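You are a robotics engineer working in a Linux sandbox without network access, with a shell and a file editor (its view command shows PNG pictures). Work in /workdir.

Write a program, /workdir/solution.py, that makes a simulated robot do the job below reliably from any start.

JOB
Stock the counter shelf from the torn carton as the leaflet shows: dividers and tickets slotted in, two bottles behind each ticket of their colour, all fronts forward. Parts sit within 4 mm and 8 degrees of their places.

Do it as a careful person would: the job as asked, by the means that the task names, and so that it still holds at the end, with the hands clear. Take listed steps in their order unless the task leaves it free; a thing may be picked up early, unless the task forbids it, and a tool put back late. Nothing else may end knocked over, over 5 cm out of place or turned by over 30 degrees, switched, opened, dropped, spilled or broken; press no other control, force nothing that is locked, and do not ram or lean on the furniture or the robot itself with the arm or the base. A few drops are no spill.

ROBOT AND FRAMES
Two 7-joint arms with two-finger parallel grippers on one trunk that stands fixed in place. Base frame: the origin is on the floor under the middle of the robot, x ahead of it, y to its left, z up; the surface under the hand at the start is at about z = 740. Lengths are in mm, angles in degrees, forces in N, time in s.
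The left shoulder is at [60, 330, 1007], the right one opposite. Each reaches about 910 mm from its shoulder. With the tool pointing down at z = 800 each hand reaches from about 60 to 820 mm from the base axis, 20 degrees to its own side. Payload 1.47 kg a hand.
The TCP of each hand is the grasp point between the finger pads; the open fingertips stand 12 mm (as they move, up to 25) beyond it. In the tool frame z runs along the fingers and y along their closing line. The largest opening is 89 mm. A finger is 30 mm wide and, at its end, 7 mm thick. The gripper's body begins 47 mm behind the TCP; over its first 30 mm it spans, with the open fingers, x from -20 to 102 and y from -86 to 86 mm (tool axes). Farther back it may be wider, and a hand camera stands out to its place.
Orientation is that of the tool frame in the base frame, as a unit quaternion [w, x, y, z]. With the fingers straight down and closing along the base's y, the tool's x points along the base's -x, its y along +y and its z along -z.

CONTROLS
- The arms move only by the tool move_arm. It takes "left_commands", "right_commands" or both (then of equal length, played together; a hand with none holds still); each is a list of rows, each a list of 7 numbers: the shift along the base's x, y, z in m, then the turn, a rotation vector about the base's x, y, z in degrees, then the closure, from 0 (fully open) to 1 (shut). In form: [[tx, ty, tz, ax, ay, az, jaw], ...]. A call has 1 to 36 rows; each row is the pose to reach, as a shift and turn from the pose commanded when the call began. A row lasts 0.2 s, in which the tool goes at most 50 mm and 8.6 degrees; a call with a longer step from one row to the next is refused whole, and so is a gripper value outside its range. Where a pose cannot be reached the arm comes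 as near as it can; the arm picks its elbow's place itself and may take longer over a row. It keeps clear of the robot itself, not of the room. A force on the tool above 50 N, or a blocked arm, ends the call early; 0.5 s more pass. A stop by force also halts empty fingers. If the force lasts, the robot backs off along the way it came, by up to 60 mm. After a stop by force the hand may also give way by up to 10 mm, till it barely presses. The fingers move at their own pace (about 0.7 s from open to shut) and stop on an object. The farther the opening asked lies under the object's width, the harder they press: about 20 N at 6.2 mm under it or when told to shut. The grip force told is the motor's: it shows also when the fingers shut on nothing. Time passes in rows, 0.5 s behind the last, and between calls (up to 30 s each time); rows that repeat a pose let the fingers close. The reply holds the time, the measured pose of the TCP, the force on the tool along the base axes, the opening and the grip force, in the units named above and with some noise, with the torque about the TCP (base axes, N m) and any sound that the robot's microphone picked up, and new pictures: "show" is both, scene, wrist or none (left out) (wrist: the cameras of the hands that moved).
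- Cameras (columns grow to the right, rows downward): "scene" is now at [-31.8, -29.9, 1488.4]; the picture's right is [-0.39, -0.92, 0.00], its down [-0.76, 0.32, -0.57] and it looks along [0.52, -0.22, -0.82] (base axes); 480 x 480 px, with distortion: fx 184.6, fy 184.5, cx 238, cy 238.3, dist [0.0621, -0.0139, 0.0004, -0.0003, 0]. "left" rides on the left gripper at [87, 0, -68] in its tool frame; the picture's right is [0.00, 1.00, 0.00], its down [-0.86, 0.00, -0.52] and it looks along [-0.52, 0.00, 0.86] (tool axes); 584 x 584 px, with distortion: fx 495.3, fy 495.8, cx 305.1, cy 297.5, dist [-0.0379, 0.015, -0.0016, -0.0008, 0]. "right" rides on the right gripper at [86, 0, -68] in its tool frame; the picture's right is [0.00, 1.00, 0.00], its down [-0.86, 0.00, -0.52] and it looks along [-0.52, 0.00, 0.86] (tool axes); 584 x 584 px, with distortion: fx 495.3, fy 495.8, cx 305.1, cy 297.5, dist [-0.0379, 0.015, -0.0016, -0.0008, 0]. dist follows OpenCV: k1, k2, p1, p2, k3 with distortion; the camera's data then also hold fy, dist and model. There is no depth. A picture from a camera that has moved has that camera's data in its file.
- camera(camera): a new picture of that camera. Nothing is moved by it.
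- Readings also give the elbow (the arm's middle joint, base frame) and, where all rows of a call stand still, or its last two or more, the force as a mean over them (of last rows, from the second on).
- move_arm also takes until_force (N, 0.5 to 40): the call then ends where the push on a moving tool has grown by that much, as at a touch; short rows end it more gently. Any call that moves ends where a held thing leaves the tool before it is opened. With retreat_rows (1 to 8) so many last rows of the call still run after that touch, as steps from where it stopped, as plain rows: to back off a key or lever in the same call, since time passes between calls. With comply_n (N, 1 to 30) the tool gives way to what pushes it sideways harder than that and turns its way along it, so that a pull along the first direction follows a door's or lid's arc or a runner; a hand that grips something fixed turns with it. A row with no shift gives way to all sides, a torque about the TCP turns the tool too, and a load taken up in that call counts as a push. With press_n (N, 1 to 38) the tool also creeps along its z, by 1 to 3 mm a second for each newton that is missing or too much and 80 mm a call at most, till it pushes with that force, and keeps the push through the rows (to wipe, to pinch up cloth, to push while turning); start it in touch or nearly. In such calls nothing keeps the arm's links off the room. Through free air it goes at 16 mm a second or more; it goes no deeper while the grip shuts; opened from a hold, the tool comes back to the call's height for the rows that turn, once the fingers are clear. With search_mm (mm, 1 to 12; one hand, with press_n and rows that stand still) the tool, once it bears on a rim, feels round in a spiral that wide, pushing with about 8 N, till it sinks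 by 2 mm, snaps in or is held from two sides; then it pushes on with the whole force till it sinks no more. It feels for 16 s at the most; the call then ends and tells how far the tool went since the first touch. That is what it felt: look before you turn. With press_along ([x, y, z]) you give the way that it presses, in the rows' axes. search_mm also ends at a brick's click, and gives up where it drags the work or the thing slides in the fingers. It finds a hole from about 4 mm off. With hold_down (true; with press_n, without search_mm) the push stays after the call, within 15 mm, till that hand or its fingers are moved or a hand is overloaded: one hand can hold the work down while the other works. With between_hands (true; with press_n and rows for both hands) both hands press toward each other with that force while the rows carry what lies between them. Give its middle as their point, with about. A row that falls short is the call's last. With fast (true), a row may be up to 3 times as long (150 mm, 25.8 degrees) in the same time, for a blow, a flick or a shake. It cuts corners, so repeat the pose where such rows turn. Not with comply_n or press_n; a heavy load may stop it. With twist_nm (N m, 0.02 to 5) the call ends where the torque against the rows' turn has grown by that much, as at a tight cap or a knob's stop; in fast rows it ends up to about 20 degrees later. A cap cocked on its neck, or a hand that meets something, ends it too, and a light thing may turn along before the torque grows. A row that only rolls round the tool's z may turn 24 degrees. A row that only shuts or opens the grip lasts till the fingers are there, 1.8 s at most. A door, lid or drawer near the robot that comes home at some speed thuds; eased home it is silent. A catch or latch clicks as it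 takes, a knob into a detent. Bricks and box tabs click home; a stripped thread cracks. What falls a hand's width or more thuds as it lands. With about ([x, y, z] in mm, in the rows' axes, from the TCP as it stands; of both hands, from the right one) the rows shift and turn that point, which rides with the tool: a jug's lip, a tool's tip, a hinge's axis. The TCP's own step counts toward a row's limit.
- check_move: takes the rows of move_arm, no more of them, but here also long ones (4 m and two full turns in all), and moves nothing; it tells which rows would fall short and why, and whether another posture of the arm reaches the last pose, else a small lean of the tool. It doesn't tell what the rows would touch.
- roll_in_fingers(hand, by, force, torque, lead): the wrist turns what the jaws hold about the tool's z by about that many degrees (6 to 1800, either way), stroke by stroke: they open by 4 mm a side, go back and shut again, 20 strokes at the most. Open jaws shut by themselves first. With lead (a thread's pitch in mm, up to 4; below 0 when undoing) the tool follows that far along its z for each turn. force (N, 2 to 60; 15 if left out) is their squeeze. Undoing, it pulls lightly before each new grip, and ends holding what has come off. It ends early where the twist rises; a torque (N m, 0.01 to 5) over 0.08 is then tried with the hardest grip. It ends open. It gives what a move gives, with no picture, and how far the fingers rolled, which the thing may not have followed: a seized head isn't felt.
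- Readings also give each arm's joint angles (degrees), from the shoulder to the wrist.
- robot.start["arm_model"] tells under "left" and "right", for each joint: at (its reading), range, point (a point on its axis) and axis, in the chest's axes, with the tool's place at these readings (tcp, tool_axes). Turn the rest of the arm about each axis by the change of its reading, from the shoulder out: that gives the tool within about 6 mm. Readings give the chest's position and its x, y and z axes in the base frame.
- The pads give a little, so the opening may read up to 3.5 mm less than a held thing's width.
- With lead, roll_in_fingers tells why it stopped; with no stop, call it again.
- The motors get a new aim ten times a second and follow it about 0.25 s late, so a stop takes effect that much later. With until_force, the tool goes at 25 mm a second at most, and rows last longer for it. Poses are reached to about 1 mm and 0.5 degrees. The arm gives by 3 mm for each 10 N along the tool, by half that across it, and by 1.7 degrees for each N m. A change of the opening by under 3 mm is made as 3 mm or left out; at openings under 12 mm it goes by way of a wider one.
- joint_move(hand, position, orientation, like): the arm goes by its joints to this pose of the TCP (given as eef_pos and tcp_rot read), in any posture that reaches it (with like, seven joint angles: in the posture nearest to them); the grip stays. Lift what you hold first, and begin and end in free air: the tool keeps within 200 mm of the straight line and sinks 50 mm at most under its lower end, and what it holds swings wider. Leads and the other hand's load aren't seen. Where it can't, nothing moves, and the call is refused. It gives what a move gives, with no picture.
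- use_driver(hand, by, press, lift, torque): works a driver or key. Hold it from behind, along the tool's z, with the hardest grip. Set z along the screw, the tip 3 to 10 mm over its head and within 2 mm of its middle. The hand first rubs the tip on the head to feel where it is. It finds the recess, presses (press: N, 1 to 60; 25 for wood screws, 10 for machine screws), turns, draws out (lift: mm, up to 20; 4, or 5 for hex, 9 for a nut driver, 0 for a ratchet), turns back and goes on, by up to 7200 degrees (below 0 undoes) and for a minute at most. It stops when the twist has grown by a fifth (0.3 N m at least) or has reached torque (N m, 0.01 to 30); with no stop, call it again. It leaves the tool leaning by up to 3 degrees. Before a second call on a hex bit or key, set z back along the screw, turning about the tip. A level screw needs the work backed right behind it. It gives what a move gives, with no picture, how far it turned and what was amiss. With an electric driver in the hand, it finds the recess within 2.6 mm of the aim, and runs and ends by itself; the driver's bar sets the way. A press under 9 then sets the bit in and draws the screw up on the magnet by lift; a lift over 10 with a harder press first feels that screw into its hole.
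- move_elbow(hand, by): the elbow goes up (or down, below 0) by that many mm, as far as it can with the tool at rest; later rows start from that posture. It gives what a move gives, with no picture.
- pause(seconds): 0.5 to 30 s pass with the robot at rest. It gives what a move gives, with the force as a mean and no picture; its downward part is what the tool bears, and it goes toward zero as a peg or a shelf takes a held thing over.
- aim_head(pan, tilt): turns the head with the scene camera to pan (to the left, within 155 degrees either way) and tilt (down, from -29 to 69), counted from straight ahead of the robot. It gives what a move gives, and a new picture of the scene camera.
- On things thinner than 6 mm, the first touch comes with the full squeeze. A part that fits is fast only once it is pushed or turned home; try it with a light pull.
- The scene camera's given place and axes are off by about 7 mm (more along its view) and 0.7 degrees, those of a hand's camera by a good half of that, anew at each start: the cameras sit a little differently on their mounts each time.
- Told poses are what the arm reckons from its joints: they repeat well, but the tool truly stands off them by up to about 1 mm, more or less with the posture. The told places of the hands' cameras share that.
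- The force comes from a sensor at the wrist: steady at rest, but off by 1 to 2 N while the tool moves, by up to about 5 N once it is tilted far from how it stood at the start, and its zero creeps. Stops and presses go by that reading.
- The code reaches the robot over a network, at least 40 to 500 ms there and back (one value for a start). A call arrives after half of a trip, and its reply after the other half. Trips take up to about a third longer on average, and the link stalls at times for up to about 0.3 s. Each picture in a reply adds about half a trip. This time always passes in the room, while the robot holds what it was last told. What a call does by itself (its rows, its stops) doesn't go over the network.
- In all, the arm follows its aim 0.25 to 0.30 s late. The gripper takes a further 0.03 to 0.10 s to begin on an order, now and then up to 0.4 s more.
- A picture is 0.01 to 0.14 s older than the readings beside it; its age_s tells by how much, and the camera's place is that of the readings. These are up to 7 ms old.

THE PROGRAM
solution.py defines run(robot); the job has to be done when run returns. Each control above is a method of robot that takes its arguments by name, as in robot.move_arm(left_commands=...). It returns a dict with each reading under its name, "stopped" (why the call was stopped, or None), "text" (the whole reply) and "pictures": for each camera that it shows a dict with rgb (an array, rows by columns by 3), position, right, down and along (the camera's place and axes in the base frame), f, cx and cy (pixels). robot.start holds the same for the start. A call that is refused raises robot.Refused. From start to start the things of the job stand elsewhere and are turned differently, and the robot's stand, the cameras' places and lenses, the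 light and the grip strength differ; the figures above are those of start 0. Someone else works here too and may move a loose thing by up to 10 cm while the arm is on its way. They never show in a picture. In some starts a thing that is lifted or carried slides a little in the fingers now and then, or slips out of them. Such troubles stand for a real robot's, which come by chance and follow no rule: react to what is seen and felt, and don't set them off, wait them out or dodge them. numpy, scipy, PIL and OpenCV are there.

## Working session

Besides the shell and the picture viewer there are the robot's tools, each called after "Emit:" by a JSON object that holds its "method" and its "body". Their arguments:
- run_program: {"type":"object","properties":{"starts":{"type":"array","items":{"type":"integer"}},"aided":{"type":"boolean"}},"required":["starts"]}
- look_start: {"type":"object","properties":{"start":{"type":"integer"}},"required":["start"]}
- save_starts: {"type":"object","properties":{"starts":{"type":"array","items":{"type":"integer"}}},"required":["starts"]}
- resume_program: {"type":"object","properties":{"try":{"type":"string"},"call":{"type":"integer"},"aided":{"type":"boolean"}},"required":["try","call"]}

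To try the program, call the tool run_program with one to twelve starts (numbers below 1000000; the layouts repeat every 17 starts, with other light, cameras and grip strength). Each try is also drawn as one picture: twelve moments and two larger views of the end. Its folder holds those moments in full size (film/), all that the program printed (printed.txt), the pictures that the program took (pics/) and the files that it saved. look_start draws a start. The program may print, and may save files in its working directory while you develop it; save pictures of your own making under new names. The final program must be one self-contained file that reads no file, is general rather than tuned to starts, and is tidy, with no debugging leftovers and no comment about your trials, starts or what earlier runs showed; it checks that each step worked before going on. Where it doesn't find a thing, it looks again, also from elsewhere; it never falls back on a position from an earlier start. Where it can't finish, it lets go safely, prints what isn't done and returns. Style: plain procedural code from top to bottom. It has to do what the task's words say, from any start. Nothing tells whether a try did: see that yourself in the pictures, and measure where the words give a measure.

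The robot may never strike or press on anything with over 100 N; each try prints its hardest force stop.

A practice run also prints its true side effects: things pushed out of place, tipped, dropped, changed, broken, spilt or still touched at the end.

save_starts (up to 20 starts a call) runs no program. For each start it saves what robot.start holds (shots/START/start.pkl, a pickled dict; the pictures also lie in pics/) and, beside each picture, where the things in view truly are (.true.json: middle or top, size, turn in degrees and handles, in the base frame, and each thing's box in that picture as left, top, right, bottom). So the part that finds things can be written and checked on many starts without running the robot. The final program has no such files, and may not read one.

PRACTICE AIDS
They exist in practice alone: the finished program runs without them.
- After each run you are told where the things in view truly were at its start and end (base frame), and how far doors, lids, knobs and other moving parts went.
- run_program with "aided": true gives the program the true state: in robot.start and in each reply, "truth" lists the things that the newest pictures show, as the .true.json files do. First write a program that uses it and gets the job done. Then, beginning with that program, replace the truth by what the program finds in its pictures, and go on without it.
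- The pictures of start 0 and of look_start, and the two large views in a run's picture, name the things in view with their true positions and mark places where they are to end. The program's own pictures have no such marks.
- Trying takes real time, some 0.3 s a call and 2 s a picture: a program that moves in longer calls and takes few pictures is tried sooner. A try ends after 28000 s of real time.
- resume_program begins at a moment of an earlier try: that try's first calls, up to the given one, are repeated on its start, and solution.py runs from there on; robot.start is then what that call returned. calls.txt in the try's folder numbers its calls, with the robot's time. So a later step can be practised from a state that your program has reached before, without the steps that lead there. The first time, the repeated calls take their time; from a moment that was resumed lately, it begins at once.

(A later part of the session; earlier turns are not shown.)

```bash
cd /workdir && cat src/c_pictures.py src/d_fixtures.py
```

```text
# ------------------------------------------------------------------ pictures

CUES = {  # hue, saturation and brightness, the last as a share of the picture's grey
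    "black": ((0, 360), (0.0, 0.30), (0.0, 0.42)),
    "pink": ((285, 338), (0.11, 1), (0.3, 9)),
    "yellow": ((43, 60), (0.45, 1), (0.35, 9)),
    "blue": ((192, 245), (0.33, 1), (0.2, 9)),
    "green": ((68, 115), (0.35, 1), (0.2, 9)),
    "glass": ((145, 188), (0.06, 0.22), (0.5, 9)),
    "card": ((15, 41), (0.3, 1), (0.1, 0.72)),
    "wood": ((20, 41), (0.24, 1), (0.72, 9)),
    "grey": ((0, 360), (0.0, 0.06), (0.42, 9)),
}
CUE = {name: number for number, name in enumerate(CUES, 1)}
OLD_EDGE, NEW_EDGE, UNSEEN = 253, 254, 255
TINTS = {"pink": (1, -2, 1), "yellow": (1, 1, -2), "blue": (-1, 0, 1), "black": (-5, -1, 4)}


def camera_of(view):
    return correction(view["axes"]) @ view["told"] @ world["mount"]


def eye_of(view):
    return camera_of(view)[:3, 3]


def project(view, points):
    camera, picture = camera_of(view), view["lens"]
    local = (points - camera[:3, 3]) @ camera[:3, :3]
    x, y = (local[..., axis] / np.maximum(local[..., 2], 1.0) for axis in (0, 1))
    k1, k2, p1, p2 = picture["dist"][:4]
    square = np.minimum(x * x + y * y, 1.5)
    scale = 1 + k1 * square + k2 * square ** 2 + 2 * (p1 * y + p2 * x).clip(-0.1, 0.1)
    return np.stack([picture["f"] * (x * scale + p2 * square) + picture["cx"], picture["fy"] * (y * scale + p1 * square) + picture["cy"]], -1)


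def view_from(picture):
    """A wrist picture with its colour cast taken out and each pixel given a cue."""
    rgb = cv2.GaussianBlur(picture["rgb"].astype(np.float32), (0, 0), 0.8) + 1
    sample = rgb[::5, ::5].reshape(-1, 3)
    level = sample.mean(1)
    greyish = (np.ptp(sample, axis=1) < 0.25 * level) & (level > 0.5 * np.percentile(level, 80))
    greyish |= not greyish.any()
    world["casts"].append(np.median(sample[greyish] / level[greyish, None], 0))
    rgb /= (np.median(world["casts"], 0) * np.percentile(level[greyish], 60)).astype(np.float32)
    hsv = cv2.cvtColor(cv2.GaussianBlur(rgb, (0, 0), 0.8), cv2.COLOR_RGB2HSV)
    cues = np.zeros(rgb.shape[:2], np.uint8)
    for name, limits in CUES.items():
        cues[cv2.inRange(hsv, *map(tuple, np.array(limits, float).T.tolist())) > 0] = CUE[name]
    cues[hsv[..., 2] < 0.2] = CUE["black"]
    axes = Rotation.from_matrix(np.array([picture["right"], picture["down"], picture["along"]], float).T).as_matrix()
    view = dict(told=frame(picture["position"], axes), axes=joint_axes(), lens={key: picture[key] for key in ("f", "fy", "cx", "cy", "dist")},
                tones=np.sqrt(rgb + 0.05), cues=cues)
    rays = lattice(np.arange(len(cues)) - picture["cy"], np.arange(len(cues)) - picture["cx"], [picture["f"]])[:, :, 0] @ axes.T[[1, 0, 2]]
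    off_table = rays[..., 0] * (view["told"][2, 3] - TABLE_HEIGHT) < rays[..., 2] * (view["told"][0, 3] - TABLE_FRONT)
    cues[off_table & (cues == CUE["black"])] = UNSEEN
    fingers = placed(grown(finger_boxes(opening()), 4.5), measured_pose())
    for outline in project(view, corners(fingers)):
        cv2.fillConvexPoly(cues, cv2.convexHull(outline.clip(-5000, 5000).astype(np.int32)), UNSEEN)
    cues[:3], cues[-3:], cues[:, :3], cues[:, -3:] = (UNSEEN,) * 4
    return view


def cues_at(view, points):
    pixels = np.round(project(view, points)).clip(0, len(view["cues"]) - 1).astype(int)
    return view["cues"][pixels[..., 1], pixels[..., 0]]


def sampled(image, pixels):
    return cv2.remap(image, pixels.astype(np.float32), None, cv2.INTER_LINEAR, borderMode=cv2.BORDER_REPLICATE)


def screened(eye, points, boxes):
    """Which points have one of the boxes between them and the eye."""
    if not len(points):
        return np.zeros(0, bool)
    middle = points.mean(0)
    along = np.clip((boxes[:, 3] - eye) @ (middle - eye) / np.sum((middle - eye) ** 2), 0, 1)
    aside = np.linalg.norm(eye + along[:, None] * (middle - eye) - boxes[:, 3], axis=1)
    boxes = boxes[aside < np.linalg.norm(boxes[:, 4], axis=1) + np.linalg.norm(points - middle, axis=1).max()]
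    start = np.einsum("bij,bj->bi", boxes[:, :3], eye - boxes[:, 3])
    way = ((points - eye) @ boxes[:, :3].reshape(-1, 3).T).reshape(len(points), -1, 3) + 1e-9
    low, high = (-boxes[:, 4] - start) / way, (boxes[:, 4] - start) / way
    enter, leave = np.minimum(low, high).max(2), np.maximum(low, high).min(2)
    return ((enter < leave) & (enter < 1) & (leave > 0)).any(1)


def in_sight(view, points, thing, margin=-0.7):
    """Which points on the thing the camera can see, with the other things grown by the margin."""
    own = thing["shape"]["boxes"].copy()
    own[:, 4] = own[:, 4] * (0.7, 0.7, 0.97) if thing["kind"] == "bottle" else own[:, 4] - 0.7
    seen = cues_at(view, points) != UNSEEN
    seen[seen] = ~screened(eye_of(view), points[seen], np.concatenate([placed(own, thing["pose"]), grown(boxes_of(others(thing)), margin)]))
    return seen


# ------------------------------------------------------------------ fitting shapes to edges

def outline_of(thing, view):
    """The points where the view should show an edge of the thing, and that edge's direction.

    A ticket's edges have its colour on one side. The third result is 1 where that is the inner side, -1 the outer, and 0 if unknown.
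    """
    shape, pose = thing["shape"], thing["pose"]
    printed = "price_box" in shape and thing["colour"] is not None
    if "edges" in shape:
        points, directions = shape["edges"]
    else:
        mesh = shape["mesh"]
        facing = np.sum((apply(inverse(pose), eye_of(view)) - shape["middles"]) * shape["normals"], -1) > 0
        crease = np.sum(shape["normals"][1:] * shape["normals"][:-1], -1) < 0.5
        ring, around = np.nonzero((facing[1:] != facing[:-1]) | (crease & facing[1:] & (not printed)))
        starts, ends = mesh[ring + 1, around], mesh[ring + 1, (around + 1) % mesh.shape[1]]
        ring, around = np.nonzero(facing != np.roll(facing, 1, 1))
        upright = mesh[ring + 1, around, 2] - mesh[ring, around, 2] > 1
        starts, ends = np.r_[starts, mesh[ring, around][upright]], np.r_[ends, mesh[ring + 1, around][upright]]
        counts = np.round(np.linalg.norm(ends - starts, axis=1) / 2.6).astype(int)
        which = np.repeat(np.arange(len(counts)), counts)
        share = (np.arange(len(which)) - np.repeat(np.cumsum(counts) - counts, counts) + 0.5) / counts[which]
        points, directions = starts[which] + (ends - starts)[which] * share[:, None], unit(ends - starts)[which]
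    sides = np.full(len(points), int(printed))
    if printed and thing["faced"] and unit(eye_of(view) - pose[:3, 3]) @ pose[:3, 1] < -0.25:
        box, along = shape["price_box"]
        points, directions, sides = np.r_[points, box], np.r_[directions, along], np.r_[sides, np.full(len(box), -1)]
    points, directions = apply(pose, points), directions @ pose[:3, :3].T
    seen = in_sight(view, points, thing)
    return points[seen], directions[seen], sides[seen]


def find_edges(thing, view, reach, slide=0):
    """Look across the expected outline for edges, after sliding it as a whole to where it fits best.

    Returns the outline's points, their normals in the picture, and how far along these the edge is (NaN for none).
    """
    points, directions, sides = outline_of(thing, view)
    if len(points) < 20:
        return points[:0], np.zeros((0, 2)), np.zeros(0)
    pixels = project(view, points)
    along = unit(project(view, points + directions) - pixels)
    normals = along[:, ::-1] * (-1, 1)
    span = int(reach + 1.5 * slide) + 2
    steps = np.arange(-span, span + 0.1, 0.5)
    across = pixels[:, None] + steps[:, None] * normals[:, None]
    profile = sum(sampled(view["tones"], across + offset * along[:, None]) for offset in (-1.5, 0, 1.5)) / 3
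    change = np.roll(profile, -1, 1) - np.roll(profile, 1, 1)
    slope = np.linalg.norm(change, axis=2)
    slope[:, [0, -1]] = 0
    if sides.any():
        inward = np.sign(np.sum((project(view, middle_of(thing)) - pixels) * normals, 1))
        slope *= (change @ TINTS[thing["colour"]]) * (sides * inward)[:, None] > 0
    rows, expected = np.arange(len(points)), np.zeros(len(points))
    if slide:
        offsets = lattice(*[np.arange(-slide, slide + 1)] * 2).reshape(-1, 2) @ normals.T
        strength = ndimage.gaussian_filter1d(slope / (slope + 0.06), 1.5, axis=1)
        expected = offsets[strength[rows, np.round(2 * (offsets + span)).astype(int)].sum(1).argmax()]
    peaks = (slope >= np.roll(slope, -1, 1)) & (slope > np.roll(slope, 1, 1)) & (slope > 0.014)
    away = (steps - expected[:, None]) / reach
    merit = peaks * np.sqrt(slope) * np.exp(-away ** 2) * (abs(away) <= 1)
    best = merit.argmax(1).clip(1, len(steps) - 2)
    before, at, after = (slope[rows, best + k] for k in (-1, 0, 1))
    offset = steps[best] + 0.25 * (before - after) / np.minimum(before - 2 * at + after, -1e-6)
    return points, normals, np.where(merit.max(1) > 0, offset, np.nan)


FREE = (30, 30, 30, 30, 30, 30)
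LEVEL = (30, 30, 0.5, 0.01, 0.01, 30)
ARM_SLACK = (3, 3, 3, 0.4, 0.4, 0.4) + (0.01, 0.1, 0.15, 0.1, 0.1, 0.1, 0.01)


def fit(things, views, stages, slack=LEVEL, calibrate=False):
    """Move the things until their outlines lie on the edges in the views.

    A stage is the reach and slide of one search for edges. The slack says how readily a thing shifts and
    turns along each base axis. With calibrate, the camera's seat on the hand and the joints' zeros are fitted too.
    """
    count = 6 * len(things)
    shared = count + 13 * calibrate
    stiffness = 1 / np.r_[np.tile(slack, len(things)), ARM_SLACK * calibrate, np.full(3 * len(views), 0.25)] ** 2
    total = np.zeros(len(stiffness))
    for reach, slide in stages:
        slopes, misses = [], []
        for (i, thing), (j, view) in itertools.product(enumerate(things), enumerate(views)):
            points, normals, offsets = find_edges(thing, view, reach, slide)
            points, normals, offsets = (array[np.isfinite(offsets)] for array in (points, normals, offsets))
            push = np.einsum("nkd,nd->nk", project(view, points[:, None] + np.eye(3)) - project(view, points)[:, None], normals)
            slope = np.zeros((len(points), len(total)))
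            slope[:, 6 * i:6 * i + 6] = np.c_[push, np.radians(np.cross(points - pivot_of(thing), push))]
            slope[:, shared + 3 * j:shared + 3 * j + 3] = push
            if calibrate:
                camera = camera_of(view)
                slope[:, count:shared] = -np.c_[push @ camera[:3, :3], np.radians(np.cross(points - camera[:3, 3], push)) @ camera[:3, :3],
                                                np.c_[push, np.radians(np.cross(points, push))] @ view["axes"].T]
            slopes.append(slope)
            misses.append(offsets)
        slopes, misses = np.concatenate(slopes), np.concatenate(misses)
        change = np.zeros(len(total))
        for scale in np.geomspace(reach + slide, max(0.6, reach / 4), 5):
            weights = 0.3 / (1 + ((slopes @ change - misses) / scale) ** 2)
            change = np.linalg.solve((slopes.T * weights) @ slopes + np.diag(stiffness), (slopes.T * weights) @ misses - stiffness * total)
        total[:shared] += change[:shared]
        for thing, step in zip(things, change[:count].reshape(-1, 6)):
            thing["pose"] = shifted(turned_about(thing["pose"], turn(step[3:]), pivot_of(thing)), step[:3])
        if calibrate:
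            seat_shift, seat_turn, zeros = np.split(change[count:shared], (3, 6))
            world.update(mount=world["mount"] @ frame(seat_shift, turn(seat_turn)), zeros=world["zeros"] + zeros)


def pivot_of(thing):
    return middle_of(thing) if "height" in thing["shape"] else thing["pose"][:3, 3]


def edge_support(thing, views):
    """The share of the expected outline that the views show."""
    offsets = np.concatenate([find_edges(thing, view, 3)[2] for view in views])
    return np.sum(abs(offsets) < 1.5) / (len(offsets) + 10)


# ------------------------------------------------------------------ finding the fixtures

AREA = ((220.0, 1000.0), (-930.0, 430.0))


def patch(cue, half_x, half_y, z, inner, outer):
    """Marks for a rectangle: the weight of its cue just inside the border, and that just outside."""
    inside, outside = (dotted(rim(0, 0, half_x + margin, half_y + margin, z), 30)[0] for margin in (-12, 14))
    return [(cue, point, inner / len(inside)) for point in inside] + [(cue, point, outer / len(outside)) for point in outside]


def drawing(y, z, spacing, drop):
    """Marks for a row of pink, yellow and blue bottles drawn on the leaflet."""
    return [(colour, (0.51 * (z - k * drop), y - k * spacing, z - k * drop), 1 / 12) for k, colour in enumerate(("pink", "yellow", "blue"))]


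MARKS = {
    "shelf": patch("glass", 53.5, 140, 30, 1, -0.7) + [("green", (-76, y, 32), 1 / 20) for y in np.linspace(-130, 130, 10)],
    "rack": patch("wood", 100, 125, 8, 1, -0.7),
    "carton": patch("card", 115, 130, 2, 0.5, -0.5) + patch("card", 119, 135, 75, 0.5, -0.5),
    "leaflet": drawing(178, 68, 17, 4) + drawing(66, 84, 25, 8) + drawing(-82, 70, 30, 0) + drawing(-127, 187, 17.5, 4),
}


def share_of_cue(views, points, cue):
    """For each point, the share of the views that see the cue there."""
    seen = np.array([cues_at(view, points) for view in views])
    return (seen == CUE[cue]).sum(0) / ((seen != UNSEEN).sum(0) + 0.5)


def locate(kind, views, step=4.0):
    """Where on the table a fixture's marks agree best with the views, and how well."""
    xs, ys = (np.arange(low, high, step) for low, high in AREA)
    maps = {}
    for cue, point, _ in MARKS[kind]:
        if (cue, point[2]) not in maps:
            share = share_of_cue(views, lattice(xs, ys, [TABLE_HEIGHT + point[2]])[:, :, 0], cue)
            maps[cue, point[2]] = np.pad(ndimage.gaussian_filter(share, 1.0), 60).astype(np.float32)
    best = (-np.inf, None)
    for yaw in np.arange(-60, 60.1, 1.5):
        score = np.zeros((len(xs), len(ys)), np.float32)
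        for cue, point, weight in MARKS[kind]:
            i, j = np.round(turn(Z, yaw) @ point / step).astype(int)[:2] + 60
            score += weight * maps[cue, point[2]][i:i + len(xs), j:j + len(ys)]
        i, j = np.unravel_index(score.argmax(), score.shape)
        if score[i, j] > best[0]:
            best = (score[i, j], standing(xs[i], ys[j], TABLE_HEIGHT, yaw))
    return best


def fit_carton(views):
    """Fit the carton by its edges, from where it was and from round where its colour shows."""
    carton, tried = world["carton"], []
    located = locate("carton", views)[1]
    for pose in [carton["pose"]] + [located @ standing(x, y, 0, yaw) for x, y, yaw in itertools.product((0, -8, 8), (0, -8, 8), (0, -3, 3))]:
        carton["pose"] = standing(*pose[:2, 3], world["shelf"]["pose"][2, 3], bearing(pose[:3, 0]))
        fit([carton], views, ((6, 8), (4, 4), (3, 0), (3, 0)))
        tried.append((edge_support(carton, views), carton["pose"]))
    carton["pose"] = max(tried, key=lambda entry: entry[0])[1]


def socket_poses(kind):
    """Where plates of this kind stand in the rack."""
    sockets, yaw = (TICKET_SOCKETS, -90) if kind == "ticket" else (DIVIDER_SOCKETS, 0)
    return [world["rack"]["pose"] @ standing(x, y, RACK_FLOOR, yaw) for x, y in sockets]
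```

```bash
cd /workdir && cat src/e_parts.py
```

```text
# ------------------------------------------------------------------ finding the parts

VOXEL = 6.0
ROUGH = ((6, 8), (5, 0), (3, 0))
SURE = 0.7
FINE = ((3, 0), (2, 0), (2, 0))
PRINT_LEVELS = {"pink": 0.017, "yellow": 0.021, "blue": 0.027, "black": 0.026, "name": 0.016}
# The colour channel that shows a bottle's label best, and the label's brightness from the foot up, a digit for every 3 mm.
LABELS = {"pink": (1, "20031474564476655543333333454256789"), "yellow": (2, "68863333333333221138988997997995100"),
          "blue": (1, "42212324435557414652488666725769501"), "black": (0, "01122122533058377157612098034222222")}
BARCODE = "11159878897333333333333333333333333"


def within(points, boxes):
    local = np.einsum("bij,nbj->nbi", boxes[:, :3], points[:, None] - boxes[:, 3])
    return (abs(local) <= boxes[:, 4]).all(2).any(1)


def table_height():
    return TABLE_HEIGHT if world["shelf"]["pose"] is None else world["shelf"]["pose"][2, 3]


def left_limit():
    """How far to the left parts are looked for: a little beyond the rack."""
    return world["rack"]["pose"][1, 3] + 250


def floor_under(point):
    """The height of the table, or of the floor of the shelf or the carton, under a point."""
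    for kind in ("shelf", "carton", "rack"):
        half = SHAPES[kind]["boxes"][0, 4]
        if world[kind]["pose"] is not None and (abs(apply(inverse(world[kind]["pose"]), point)[:2]) < half[:2]).all():
            return table_height() + 2 * half[2]
    return table_height()


def showing(part, views, most=6):
    """The nearest few views that have the part in the picture."""
    ends = apply(part["pose"], np.outer((0.3, 0.6, 0.9), Z) * part["shape"]["height"])
    good = [view for view in views if np.sum(cues_at(view, ends) != UNSEEN) >= 2]
    return sorted(good, key=lambda view: np.linalg.norm(view["told"][:3, 3] - ends[1]))[:most]


def colour_support(part, views):
    """The share of the part's visible skin that has its colour."""
    skin = part["shape"]["middles"][1:-1, ::2].reshape(-1, 3) * (0.85, 0.85, 1)
    normals = part["shape"]["normals"][1:-1, ::2].reshape(-1, 3)
    agree = []
    for view in views:
        eye = apply(inverse(part["pose"]), eye_of(view))
        points = apply(part["pose"], skin[np.sum(unit(eye - skin) * normals, 1) > 0.15])
        points = points[~screened(eye_of(view), points, boxes_of(others(part)))]
        cues = cues_at(view, points)
        agree += list(cues[cues != UNSEEN] == CUE[part["colour"]])
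    return np.sum(agree) / (len(agree) + 5)


def is_possible(part):
    """Whether the part, at its pose, rests on something and is not inside it. A divider flush with a wall of the shelf would be that wall."""
    boxes, mesh, gap = boxes_of(others(part)), part["shape"]["mesh"], lowest_of(part) - table_height()
    core = apply(part["pose"], mesh[2:-2, ::10].reshape(-1, 3) * (0.5, 0.5, 1)) if part["kind"] == "bottle" else middle_of(part)[None]
    if part["kind"] == "divider" and abs(part["pose"][2, 1]) < 0.3 and within(core, grown(boxes_of([world["shelf"]]), 6)):
        return False
    rests = gap < 9 or within(apply(part["pose"], mesh.reshape(-1, 3)), grown(boxes, 4)).any()
    return gap > -5 and rests and middle_of(part)[1] < left_limit() and not within(core, grown(boxes, -1)).any()


def likeness(part, views):
    """From 0 to 1, how well the views bear out the part at its pose."""
    if not views or not is_possible(part):
        return 0.0
    return edge_support(part, views) * (min(1.0, colour_support(part, views) / (0.25 if part["kind"] == "bottle" else 0.12)) if part["colour"] else 1.0)


def best_fit(part, guesses, views, slack):
    """Fit the part from each guessed pose, and again from all round the best while that is middling. Returns its likeness there."""
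    best = (0.0, guesses[0])
    spread = np.minimum(slack, (7, 7, 5, 7, 7, 7))
    for _ in range(4):
        for part["pose"] in guesses:
            near = showing(part, views)
            if near:
                fit([part], near, ROUGH, slack)
                best = max(best, (likeness(part, near), part["pose"]), key=lambda entry: entry[0])
        part["pose"] = best[1]
        if not 0.45 < best[0] < 0.8:
            break
        jolts = world["random"].normal(0, spread, (10, 6))
        guesses = [shifted(turned_about(part["pose"], turn(jolt[3:]), middle_of(part)), jolt[:3]) for jolt in jolts]
    near = showing(part, views)
    if near:
        fit([part], near, ROUGH + FINE, slack)
    return likeness(part, near)


def lowest_of(part):
    return apply(part["pose"], part["shape"]["mesh"])[..., 2].min()


def settle(part, believed):
    """A bottle that all but stands on its floor, or a plate that all but lies on it, does so exactly.

    The fingers set a bottle's heading more truly than pictures tell it, so that heading is kept unless it is clearly wrong.
    """
    middle, floor, normal = middle_of(part), floor_under(middle_of(part)), part["pose"][:3, 1]
    part["squared"] = part["squared"] and abs(wrapped(bearing(part["pose"][:3, 0]) - bearing(believed[:3, 0]))) < 10
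    if part["kind"] == "bottle" and tilt_of(part["pose"][:3, 2]) < 3 and abs(part["pose"][2, 3] - floor) < 3.5:
        part["pose"] = standing(*middle[:2], floor, bearing((believed if part["squared"] else part["pose"])[:3, 0]))
    elif part["kind"] != "bottle":
        if tilt_of(abs(normal)) < 3.5 and middle[2] < floor + 3.8:
            part["pose"] = turned_about(part["pose"], turn(np.cross(normal, Z), np.degrees(np.sign(normal[2]))), middle)
        gap = min(point[2] - floor_under(point) for point in corners(boxes_of([part]))[0])
        if -3 < gap < 1.5 and tilt_of(abs(normal)) < 40:
            part["pose"] = shifted(part["pose"], -Z * gap)


def play_of(part):
    """The part's pose and, for a plate, that pose leaning either way or not quite down."""
    if part["kind"] == "bottle":
        return [part["pose"]]
    foot, level = np.r_[middle_of(part)[:2], lowest_of(part)], np.cross(part["pose"][:3, 1], Z)
    return [turned_about(part["pose"], turn(level, lean), foot) for lean in (0, 5, -5, 9, -9)] + [shifted(part["pose"], Z * 5)]


def refit(part, views):
    """Fit the part where it is believed to be, or else near there. Returns its likeness."""
    if not views:
        return 0.0
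    believed, tried = part["pose"], []
    seats = [seat for seat in seats_of(part) if 0.5 < difference(seat, believed)[0] < 12 and difference(seat, believed)[1] < 20]
    for part["pose"] in [pose for start in [believed] + seats for pose in play_of(dict(part, pose=start))]:
        fit([part], views, FINE, FREE)
        tried.append((likeness(part, views), part["pose"]))
    score, pose = max(tried, key=lambda entry: entry[0])
    fallen = part["kind"] == "bottle" and tilt_of(believed[:3, 2]) > 10
    if score < (0.85 if fallen else 0.8):
        wider = best_fit(part, [believed] + (bottle_guesses(middle_of(part), believed[:3, 2]) if fallen else []), views, FREE)
        if wider > score + 0.03:
            score, pose = wider, part["pose"]
            part["evidence"] *= not fallen
    part["pose"] = pose if score >= SURE else believed
    settle(part, believed)
    return score


def face_of(part, view, side, low, high):
    """A band across the part's front (side -1) or back (side 1) as the view shows it, and which of its points are well seen."""
    half, depth = (15, 15) if part["kind"] == "bottle" else (17, 2)
    points = apply(part["pose"], lattice(np.arange(-half, half + 1), [side * depth], np.arange(low, high))[:, 0])
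    seen = in_sight(view, points.reshape(-1, 3), part, 3).reshape(points.shape[:2])
    frontal = unit(eye_of(view) - middle_of(part)) @ part["pose"][:3, 1] * side > 0.45
    return sampled(view["tones"], project(view, points)), seen & frontal


def print_on(part, view, side, low, high, level):
    """How richly printed a band across a face looks: above 0 if more than the level, 0 if it is not well seen."""
    face, seen = face_of(part, view, side, low - 3, high + 3)
    seen = ndimage.binary_erosion(seen, iterations=3)
    if seen.mean() < (0.11 if part["kind"] == "bottle" else 0.25):
        return 0.0
    face = np.log(face ** 2 + 0.45)
    detail = np.linalg.norm(cv2.GaussianBlur(face, (0, 0), 1) - cv2.GaussianBlur(face, (0, 0), 2), axis=2)
    return np.clip(np.log(np.percentile(detail[seen], 55) / PRINT_LEVELS[level] + 1e-3), -0.8, 0.8)


def label_on(bottle, view, side):
    """Above 0 if a face of the bottle looks like its label, below 0 if it looks like its barcode."""
    channel, label = LABELS[bottle["colour"]]
    face, seen = face_of(bottle, view, side, 3, 108)
    seen = seen[3:-3].reshape(-1, len(label), 3).all((0, 2)).astype(float)
    profiles = np.array([face[3:-3, :, channel].reshape(-1, len(label), 3).mean((0, 2)), list(label), list(BARCODE)], float)
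    bands = unit(seen * (profiles - ndimage.gaussian_filter1d(profiles * seen, 2) / (ndimage.gaussian_filter1d(seen, 2) + 1e-6)))
    return bands[0] @ (bands[1] - bands[2]) * seen.mean() + 0.5 * print_on(bottle, view, side, 44, 73, bottle["colour"])


def upside_down(part):
    return part["pose"] @ frame(Z * part["shape"]["height"], turn(Y, 180))


def read_divider(divider, views):
    """A divider has its round corners at the top. They are too faint where it stands on the bare table, but the shelf will show them."""
    believed, support = divider["pose"], edge_support(divider, views)
    faint = abs(believed[2, 2]) > 0.9 and floor_under(middle_of(divider)) == table_height()
    divider["pose"] = upside_down(divider)
    if edge_support(divider, views) < support + 0.005 + (1 if faint else 0.045) * believed[2, 2]:
        divider["pose"] = believed
    divider["faced"] = True


def read_ticket(ticket, views):
    """A ticket has its price on the front and its name at the top."""
    front = 0.5 * ticket["faced"] - sum(side * print_on(ticket, view, side, 14, 30, ticket["colour"]) for view in views for side in (-1, 1))
    if abs(front) > 0.4:
        ticket.update(pose=ticket["pose"] @ standing(0, 0, 0, 180 * (front < 0)), faced=ticket["faced"] and front > 0)
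        top = 0.5 * ticket["faced"] + sum(print_on(ticket, view, -1, 33, 40, "name") - print_on(ticket, view, -1, 3, 10, "name") for view in views)
        if abs(top) > 0.4:
            ticket.update(faced=True, pose=ticket["pose"] if top > 0 else upside_down(ticket))


def read_bottle(bottle, views):
    """A bottle has its label on the front and its barcode on the back. What is clearly seen adds to what was seen before."""
    front = -sum(side * label_on(bottle, view, side) for view in views for side in (-1, 1))
    print("FACING", round(front, 2)) if abs(front) < 0.8 or front * bottle["evidence"] < -0.1 else None
    front = bottle["evidence"] + front * (abs(front) > 0.3)
    bottle.update(pose=bottle["pose"] @ standing(0, 0, 0, 180 * (front < 0)), evidence=min(abs(front), 1.1),
                  faced=abs(front) > 0.55 and tilt_of(bottle["pose"][:3, 2]) < 10)


def read_facing(part, views):
    """Turn the part's pose so that its front and top are where the views show them. It stays unfaced if they do not."""
    {"divider": read_divider, "ticket": read_ticket, "bottle": read_bottle}[part["kind"]](part, views)


def voxels_of(views):
    """Points all over the table, with the cue that each view sees there."""
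    points = lattice(np.arange(*AREA[0], VOXEL), np.arange(AREA[1][0], left_limit(), VOXEL), TABLE_HEIGHT + np.arange(3, 200, VOXEL)).astype(np.float32)
    return points, np.array([[cues_at(view, slab) for slab in points] for view in views])


def cloud_of(part, views, voxels, votes, margin):
    """For each voxel, the mean vote of the views that see it past the known things, grown by the margin. Votes are given by cue."""
    points, cues = voxels
    cloud, worth = np.zeros(points.shape[:3], np.float32), np.array([votes.get(cue, 0) for cue in range(256)], np.float16)
    known = grown(boxes_of(others(part)), margin)
    spots = np.argwhere((worth > 0)[cues].sum(0) >= np.maximum(2, 0.3 * (cues != UNSEEN).sum(0)))
    for piece in np.array_split(spots, len(spots) // 1000 + 1):
        index = tuple(piece.T)
        seen = np.array([layer[index] for layer in cues])
        counts = np.array([~screened(eye_of(view), points[index], known) for view in views]) & (seen != UNSEEN)
        cloud[index] = np.sum(counts * worth[seen], 0) / (counts.sum(0) + 0.7)
    return cloud


def best_rod(cloud, points, tilts):
    """The middle and direction of the bottle-long line that runs through the most of the cloud."""
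    thin = ndimage.gaussian_filter(cloud, 1.5, mode="constant") - 0.7 * ndimage.gaussian_filter(cloud, 5.0, mode="constant")
    spots = np.argwhere(thin > 0.1)
    if tilts == [0]:
        spots = spots[abs(points[tuple(spots.T)][:, 2] - TABLE_HEIGHT - 88) < VOXEL]
    best = (0.1, None)
    for tilt in tilts if len(spots) else []:
        for way in np.linspace(0, 360, 1 + int(24 * np.sin(np.radians(tilt))), endpoint=False):
            direction = turn(heading(way), tilt) @ Z
            line = spots[:, None] + np.outer(np.linspace(-48, 48, 9), direction) / VOXEL
            score = ndimage.map_coordinates(thin, line.T, order=1).mean(0)
            if score.max() > best[0]:
                best = (score.max(), (points[tuple(spots[score.argmax()])].astype(float), direction))
    return best[1]


def bottle_guesses(middle, direction):
    """Poses along a rod of colour. The colour is weakest near a bottle's foot, so they are also slid that way."""
    across, floor = unit(np.cross(direction, Z + 0.01 * X)), floor_under(middle)
    guesses = [frame(middle - axis * (67 + slide), turn(axis, roll) @ np.c_[across, np.cross(axis, across), axis])
               for axis in (direction, -direction) for roll in (0, 45, 90, 135) for slide in (0, 11, 22)]
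    if abs(direction[2]) < 0.3 and middle[2] < floor + 40:
        guesses += [frame(np.r_[(middle - axis * (67 + slide))[:2], floor + height], turn(axis, roll) @ np.c_[across, np.cross(axis, across), axis])
                    for axis in unit(np.outer((1, -1), direction) * (1, 1, 0)) for roll, height in ((0, 15), (90, 25)) for slide in (0, 11, 22)]
    return guesses


def search_bottle(part, views, voxels, upright):
    """Look for a bottle of the part's colour that is not known yet: upright, or in any pose and then also on a weaker likeness."""
    cloud, points = cloud_of(part, views, voxels, {CUE[part["colour"]]: 1}, 2.5), voxels[0]
    best = (SURE if upright else 0.52, None)
    for _ in range(6 if upright else 4):
        rod = best_rod(cloud, points, [0] if upright else list(range(0, 91, 15)))
        if rod is None or best[0] > SURE:
            break
        middle, direction = rod
        if upright:
            score = best_fit(part, [standing(*middle[:2], floor_under(middle), yaw) for yaw in range(0, 180, 30)], views, LEVEL)
        else:
            score = best_fit(part, bottle_guesses(middle, direction), views, FREE)
        if score > best[0]:
            best = (score, part["pose"])
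        offset = points - middle
        cloud[np.linalg.norm(offset - (offset @ direction).clip(-50, 50)[..., None] * direction, axis=-1) < 18] = 0
    part["pose"] = best[1]


def free_sockets(part):
    """Where the rack has room for the plate. A ticket also fits into the near end of a divider's socket."""
    taken = grown(boxes_of([plate for plate in others(part) if plate["kind"] in ("divider", "ticket")]), 8)
    poses = socket_poses(part["kind"]) + [pose @ frame(-X * 35) for pose in socket_poses("divider") if part["kind"] == "ticket"]
    return [pose for pose in poses if not within(apply(pose, [Z * 20, Z * 30 + X * 20, Z * 30 - X * 20]), taken).any()]


def seats_of(part):
    """The poses in which the shelf or the rack could hold the part."""
    seats = [place["pose"] for place in world["places"] if place["kind"] == part["kind"]]
    return seats if part["kind"] == "bottle" else seats + free_sockets(part)


def edges_like(part, view):
    """The view with cues only along edges that could be the part's: one for those at known things, another for the rest."""
    edges = cv2.Canny(np.uint8((view["tones"] * 150).clip(0, 255)), 12, 28, L2gradient=True) > 0
    region = ndimage.maximum_filter((view["cues"] == CUE[part["colour"] or "grey"]) | (part["colour"] == "black") * (view["tones"].max(2) < 0.63), 7)
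    edges &= region & ~ndimage.minimum_filter(ndimage.binary_fill_holes(region), 15) if part["colour"] else region
    known = np.uint8(view["cues"] == UNSEEN)
    for thing in others(part, world["carton"]):
        if "edges" in thing["shape"]:
            for pixel in project(view, outline_of(thing, view)[0]).round().astype(int).tolist():
                cv2.circle(known, pixel, 3, 1, -1)
        elif thing["colour"] == part["colour"] or part["colour"] in (None, "black"):
            for outline in project(view, corners(grown(boxes_of([thing]), 1.5))):
                cv2.fillConvexPoly(known, cv2.convexHull(outline.clip(-5000, 5000).astype(np.int32)), 1)
    near = [cv2.distanceTransform(np.uint8(~lines), cv2.DIST_L2, 3) < 3.5 for lines in (edges & (known == 0), edges)]
    return dict(view, cues=np.select([view["cues"] == UNSEEN] + near, [UNSEEN, NEW_EDGE, OLD_EDGE]).astype(np.uint8))


def distinct(features, radius, most):
    """The first few rows of the features that are not within the radius of one taken before."""
    taken, left = [], np.arange(len(features))
    while len(left) and len(taken) < most:
        taken.append(left[0])
        left = left[np.linalg.norm(features[left] - features[left[0]], axis=1) > radius]
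    return taken


def plate_guesses(part, cloud, points, keenness, count=250000):
    """Poses at which the plate's outline runs through the cloud, bred from random ones, best first."""
    random = world["random"]
    half_width, height = part["shape"]["boxes"][0, 4, 0], part["shape"]["height"]
    outline = dotted([[(x, 0, z) for x, z, _ in line] for line in rim(0, 0, half_width, height / 2, 0)], half_width / 5)[0]
    weights = (cloud ** 3 * keenness).ravel().astype(float)
    if weights.sum() == 0:
        return []
    tilts = np.where(random.random(count) < 0.5, random.normal(90, 12, count), random.uniform(-90, 90, count))
    rolls = random.normal(0, 25, count) + 90 * (random.random(count) < 0.35)
    turns = Rotation.from_euler("ZXY", np.c_[random.uniform(0, 180, count), tilts, rolls], degrees=True)
    middles = points.reshape(-1, 3)[random.choice(len(weights), count, p=weights / weights.sum())] - turns.apply(random.choice(outline, count))
    for spread in (1.0, 0.8, 0.6, 0.45, 0.3, 0.2, 0):
        axes, blurred = turns.as_matrix(), ndimage.gaussian_filter(cloud ** 2, spread)
        middles[:, 2] = np.maximum(middles[:, 2], table_height() + 1.5 + abs(axes[:, 2]) @ (half_width, 0, height / 2))
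        score = sum(ndimage.map_coordinates(blurred, (middles + axes @ dot - points[0, 0, 0]).T / VOXEL, order=1, mode="nearest") for dot in outline)
        best = np.argsort(-score)[:20000]
        features = np.c_[middles[best], 30 * axes[best, :, 1] * np.sign(axes[best, 2:, 1]), 30 * abs(axes[best, :, 0])]
        best = best[distinct(features, (1.5 + 2.2 * spread) * np.sqrt(half_width), 300)]
        guesses = [frame(middles[i], axes[i]) @ frame(-Z * height / 2) for i in best[:25]]
        best = np.repeat(best, 60)
        middles = middles[best] + random.normal(0, 3.5 * spread, (len(best), 3))
        turns = turns[best] * Rotation.from_rotvec(random.normal(0, spread, (len(best), 3)) / (9, half_width / 3.5, half_width / 3.5))
    return guesses


def search_plate(part, views, spot):
    """Look for a divider or ticket: in the seats and where it was, else in any pose, most keenly round the spot where it was lost."""
    seats = [seat for seat in seats_of(part) + [part["last_pose"]] if seat is not None]
    seated = [pose for seat in seats for pose in play_of(dict(part, pose=seat))]
    if best_fit(part, seated, views, FREE) > 0.8 and min(difference(seat, part["pose"])[0] for seat in seats) < 10:
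        return
    voxels = voxels_of([edges_like(part, view) for view in views])
    cloud, distances = cloud_of(part, views, voxels, {NEW_EDGE: 1, OLD_EDGE: 0.7}, -1.5), np.linalg.norm(voxels[0] - spot, axis=-1)
    guesses = [guess for keenness in (np.exp(-distances / reach) for reach in (40, 150, 1000))
               for guess in plate_guesses(part, cloud * keenness ** 0.06, voxels[0], keenness)]
    guesses += [upside_down(dict(part, pose=guess)) for guess in guesses if part["kind"] == "divider"]
    if best_fit(part, guesses + seated, views, FREE) < 0.6:
        part["pose"] = None
```

```bash
cd /workdir && cat src/f_travel.py src/g_looking.py
```

```text
# ------------------------------------------------------------------ keeping clear of things

MAP_CORNER = np.array([0, -1100])
MAP_SIZE = np.array([1200, 1700])
CLEAR_SPOT = np.array([480.0, -330.0, 1130.0])
WALLS = (440.0, -605.0)  # the back and right walls, from the middle of the shelf
WRIST_POINTS = np.array([turn(Y, angle) @ (55, y, 0) for angle in range(0, 360, 20) for y in range(-100, 101, 10)])


def relief(things):
    """The height of the highest thing over each square millimetre of the table."""
    heights = np.full(MAP_SIZE, table_height(), np.float32)
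    boxes = boxes_of(things)
    for box, ends in zip(boxes, corners(boxes)[..., :2]):
        (x0, y0), (x1, y1) = (np.clip(end - MAP_CORNER, 0, MAP_SIZE).astype(int) for end in (ends.min(0), ends.max(0) + 1))
        start = (lattice(np.arange(x0, x1) + MAP_CORNER[0], np.arange(y0, y1) + MAP_CORNER[1], [0.0])[:, :, 0] - box[3]) @ box[:3].T
        low, high = ((side * box[4] - start) / (box[:3, 2] + 1e-9) for side in (-1, 1))
        enter, leave = np.minimum(low, high).max(2), np.maximum(low, high).min(2)
        heights[x0:x1, y0:y1] = np.maximum(heights[x0:x1, y0:y1], np.where(enter < leave, leave, 0))
    return heights


def widened(heights, margin):
    return cv2.dilate(heights, np.ones((2 * margin + 1, 2 * margin + 1), np.uint8))


def height_at(heights, points):
    cells = np.clip(np.round(points[..., :2]) - MAP_CORNER, 0, MAP_SIZE - 1).astype(int)
    return heights[cells[..., 0], cells[..., 1]]


def skin_of(boxes, spacing):
    """Points all over the faces of the boxes."""
    points = []
    for box in boxes:
        grid = lattice(*(np.linspace(-1, 1, int(2 * half / spacing) + 2) for half in box[4])).reshape(-1, 3)
        points.append(box[3] + (grid[abs(grid).max(1) == 1] * box[4]) @ box[:3])
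    return np.concatenate(points)


@functools.cache
def hand_points(width):
    return np.concatenate([skin_of(finger_boxes(width), 5), skin_of(PALM_BOXES, 8)])


def headroom(pose, points, heights):
    """How far the wrist and the points, carried by the tool at this pose, are above the relief."""
    points = np.r_[apply(pose, points), apply(wrist_of(pose), WRIST_POINTS)]
    if world["shelf"]["pose"] is not None:
        x, y, _ = apply(inverse(world["shelf"]["pose"]), points).T
        if x.max() > WALLS[0] or y.min() < WALLS[1]:
            return -np.inf
    return (points[:, 2] - height_at(heights, points)).min()


def route(end, points, heights, bow):
    """Up, across in a bow and down again, just so high that the points stay above the relief."""
    start = commanded_pose()
    aside = heading(bearing(end[:3, 3] - start[:3, 3] + X * 0.1) + 90)
    level = min(start[2, 3], end[2, 3])
    while level < 1260:
        first, last = (shifted(pose, Z * max(0, level - pose[2, 3])) for pose in (start, end))
        line = [first] + between(first, last)
        across = [shifted(pose, aside * bow * np.sin(t)) for pose, t in zip(line, np.linspace(0, np.pi, len(line)))]
        up, across, down = ([eased(pose, pose[:3, 3]) for pose in leg] for leg in (between(start, first), across, between(last, end)))
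        lack = -min(headroom(pose, points, heights) for pose in across)
        if min(pose[0, 3] for pose in across) < min(start[0, 3], end[0, 3], TABLE_FRONT + 90) - 1:
            return None
        if lack <= 0:
            return up + across + across[-1:] + down[:-1] + [end]
        level += min(lack + 3, 60)
    return None


def travel(end, width=None, load=None):
    """Take the hand, and what it holds, over everything to the pose. Returns what move returns."""
    heights = widened(relief(others(load)), 16)
    points = hand_points(round(max(width or 0, opening())))
    if load is not None:
        points = np.concatenate([points, skin_of(placed(load["shape"]["boxes"], inverse(load["grip"])), 8)])
    floor = table_height() + (140 if load is None or load["kind"] == "bottle" else 0)
    bows = (0, 70, -70, 140, -140)
    routes = (route(end, points, np.maximum(heights, floor) + 32, bow) for bow in bows)
    routes = (poses for poses in routes if poses)
    if load is None:
        poses = next(routes, None)
    else:
        poses = min(routes, default=None, key=lambda poses: np.sum(
            1 + ((height_at(heights, np.array(poses)[:, :3, 3]) - table_height()) / 45) ** 2))
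    return move(poses, width) if poses else "short"


def straighten_arm():
    """Bring back an elbow that has drifted to one side, or a wrist that has flipped. The hand swings wide meanwhile, so it first goes high."""
    for _ in range(3):
        joints = world["reply"]["right_joint angles"]
        if (abs(joints[2]) < 45 or abs(joints[1]) < 10) and joints[5] > 0:
            return
        yaw = float(np.clip(yaw_and_swing(commanded_pose())[0], -290, -40))
        travel(frame(CLEAR_SPOT, tool_rotation(yaw)))
        if measured_pose()[2, 3] < table_height() + 260:
            return
        x, y, z, w = Rotation.from_matrix(tool_rotation(yaw)).as_quat().tolist()
        try:
            world["reply"] = world["robot"].joint_move(hand="right", position=CLEAR_SPOT.tolist(), orientation=[w, x, y, z],
                                                       like=[0.0, -10.0, 0.0, 105.0, 0.0, 80.0, -yaw - 180])
        except world["robot"].Refused:
            return
        world["aim"] = told_pose()


# ------------------------------------------------------------------ looking

# Places of the hand for an overview (x, y, yaw). Those on the right are counted from the shelf's y.
LEFT_OUTLOOKS = ((450, -200, -20), (380, 120, -30), (450, 150, -60), (410, -80, -90), (380, -110, -60), (580, -110, -60), (450, -140, -100))
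RIGHT_OUTLOOKS = ((600, -200, -120), (640, -290, -160), (560, -60, -200), (630, -80, -250), (410, -280, -270), (340, -300, -310),
                  (480, -360, -330), (560, -360, -320))
# Close looks at the fixtures (kind, yaw, tilt).
CLOSE_LOOKS = (("shelf", -275, 52), ("shelf", -240, 25), ("shelf", -170, 31), ("shelf", -130, 52), ("shelf", -90, 25), ("shelf", -50, 52),
               ("shelf", -25, 31), ("rack", -10, 52), ("rack", -10, 25), ("rack", -60, 52), ("rack", -90, 25), ("rack", -130, 52),
               ("rack", -170, 31), ("rack", -240, 31))
LEAST_SCORE = {"shelf": 0.7, "rack": 0.3, "carton": 0.2, "leaflet": 0.2}


def snapshot():
    return view_from(world["robot"].camera(camera="right")["pictures"]["right"])


def look_from(poses):
    views = []
    for pose in poses:
        travel(pose, WIDE_OPEN)
        views.append(snapshot())
        straighten_arm()
    return views


def outlooks(places, shift):
    poses = [frame((x + shift[0], y + shift[1], 1150), tool_rotation(yaw, -Y * 9)) for x, y, yaw in places]
    return [eased(pose, pose[:3, 3]) for pose in poses]


def overview(shift=(0, 0)):
    """Views of the whole table. The shelf is found on the way, as it tells where the wall is."""
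    views = look_from(outlooks(LEFT_OUTLOOKS, shift))
    if world["shelf"]["pose"] is None:
        score, pose = locate("shelf", views)
        if score < LEAST_SCORE["shelf"]:
            return views
        world["shelf"]["pose"] = pose
    return views + look_from(outlooks(RIGHT_OUTLOOKS, (shift[0], world["shelf"]["pose"][1, 3] + shift[1])))


def find_fixtures():
    """Find shelf, rack, carton and leaflet. Returns the views, or None if one stays unfound."""
    views = []
    for shift in ((0, 0), (60, 50), (-30, -50)):
        views += overview(shift)
        for kind in MARKS:
            score, pose = locate(kind, views)
            world[kind]["pose"] = pose if score > LEAST_SCORE[kind] else None
        if all(world[kind]["pose"] is not None for kind in MARKS):
            return views
    return None


def fill_rack():
    """Take the dividers and tickets to stand in the rack's sockets."""
    for plate, pose in zip(parts("divider") + parts("ticket"), socket_poses("divider") + socket_poses("ticket")):
        plate["pose"] = pose


def fit_stands(views):
    """Fit shelf and rack together with the camera's seat and the joints' zeros. Their parallel edges can be mistaken, so each is also tried shifted."""
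    stands = [world["shelf"], world["rack"]]
    for stages in (((4, 14), (4, 8)), ROUGH[1:] + FINE, FINE * 2, FINE * 2):
        fill_rack()
        fit(stands, views, stages, calibrate=True)
        for stand in stands:
            tried = []
            for stand["pose"] in [shifted(stand["pose"], shift) for shift in (0, 5 * X, -5 * X, 5 * Y, -5 * Y)]:
                fill_rack()
                fit([stand], views, FINE)
                tried.append((edge_support(stand, views), stand["pose"]))
            stand["pose"] = max(tried, key=lambda entry: entry[0])[1]
    fill_rack()


def calibrate():
    """Look at shelf and rack from close by, in many postures of the arm, and fit them. Returns the views, or None on a poor fit."""
    views = []
    for aside in (0, -25):
        poses = [viewpoint(apply(world[kind]["pose"], Z * 35), yaw + aside, tilt, 295 + tilt) for kind, yaw, tilt in CLOSE_LOOKS]
        heights = np.maximum(widened(relief(others()), 30), table_height() + 145)
        views += look_from([pose for pose in poses if reachable(pose) and headroom(pose, hand_points(WIDE_OPEN), heights) > 20])
        fit_stands(views)
        support = min(edge_support(world[kind], views) for kind in ("shelf", "rack"))
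        print("CAL", len(views), round(support, 2), world["zeros"].round(2), world["shelf"]["pose"][:3, 3].round(1), world["rack"]["pose"][:3, 3].round(1))
        if support > 0.8:
            break
    return views if support > SURE else None


def read_tickets(views):
    """Give each ticket in the rack the colour that it shows."""
    tickets = parts("ticket")
    shares = np.zeros((len(tickets), len(LANES)))
    for (i, ticket), (j, colour) in itertools.product(enumerate(tickets), enumerate(LANES)):
        ticket["colour"] = colour
        shares[i, j] = colour_support(ticket, showing(ticket, views))
    for i, j in zip(*optimize.linear_sum_assignment(-shares)):
        tickets[i]["colour"] = list(LANES)[j]


def find_bottles(views):
    voxels = voxels_of(views)
    for upright, bottle in itertools.product((True, False), parts("bottle")):
        if bottle["pose"] is None:
            search_bottle(bottle, views, voxels, upright)


def vantages(part):
    """Three viewpoints: one that shows a face of the part well, and two that are as unlike it as can be."""
    middle = middle_of(part)
    points = apply(part["pose"], part["shape"]["mesh"][1:-1, 2::5].reshape(-1, 3))
    boxes, heights = boxes_of(others(part)), widened(relief(others()), 16)
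    poses = [viewpoint(middle, yaw, tilt, 300) for yaw, tilt in itertools.product(range(0, 360, 15), (20, 35, 50, 60))]
    poses = [pose for pose in poses if reachable(pose) and headroom(pose, hand_points(WIDE_OPEN), heights) > 32]
    if not poses:
        return []
    eyes = np.array([apply(pose, LENS) for pose in poses])
    sights = unit(eyes - middle)
    frontal = sights @ -part["pose"][:3, 1]
    merit = (0.4 + abs(frontal)) * np.array([1.1 - screened(eye, points, boxes).mean() for eye in eyes])
    chosen = [np.argmax(merit * (1 + 0.2 * np.sign(frontal)))]
    for _ in range(2):
        chosen.append(np.argmax(merit * np.linalg.norm(sights[:, None] - sights[chosen], axis=2).min(1)))
    poses = sorted((poses[i] for i in chosen), key=lambda pose: yaw_and_swing(pose)[0])
    now, low, high = (yaw_and_swing(pose)[0] for pose in (commanded_pose(), poses[0], poses[-1]))
    return poses if abs(now - low) < abs(now - high) else poses[::-1]


def inspect(part):
    """Look at the part from close by and bring its pose and facing up to date. False if it is not there."""
    part["views"] = look_from(vantages(part))
    if refit(part, part["views"]) < SURE:
        return False
    read_facing(part, part["views"])
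    return True
```

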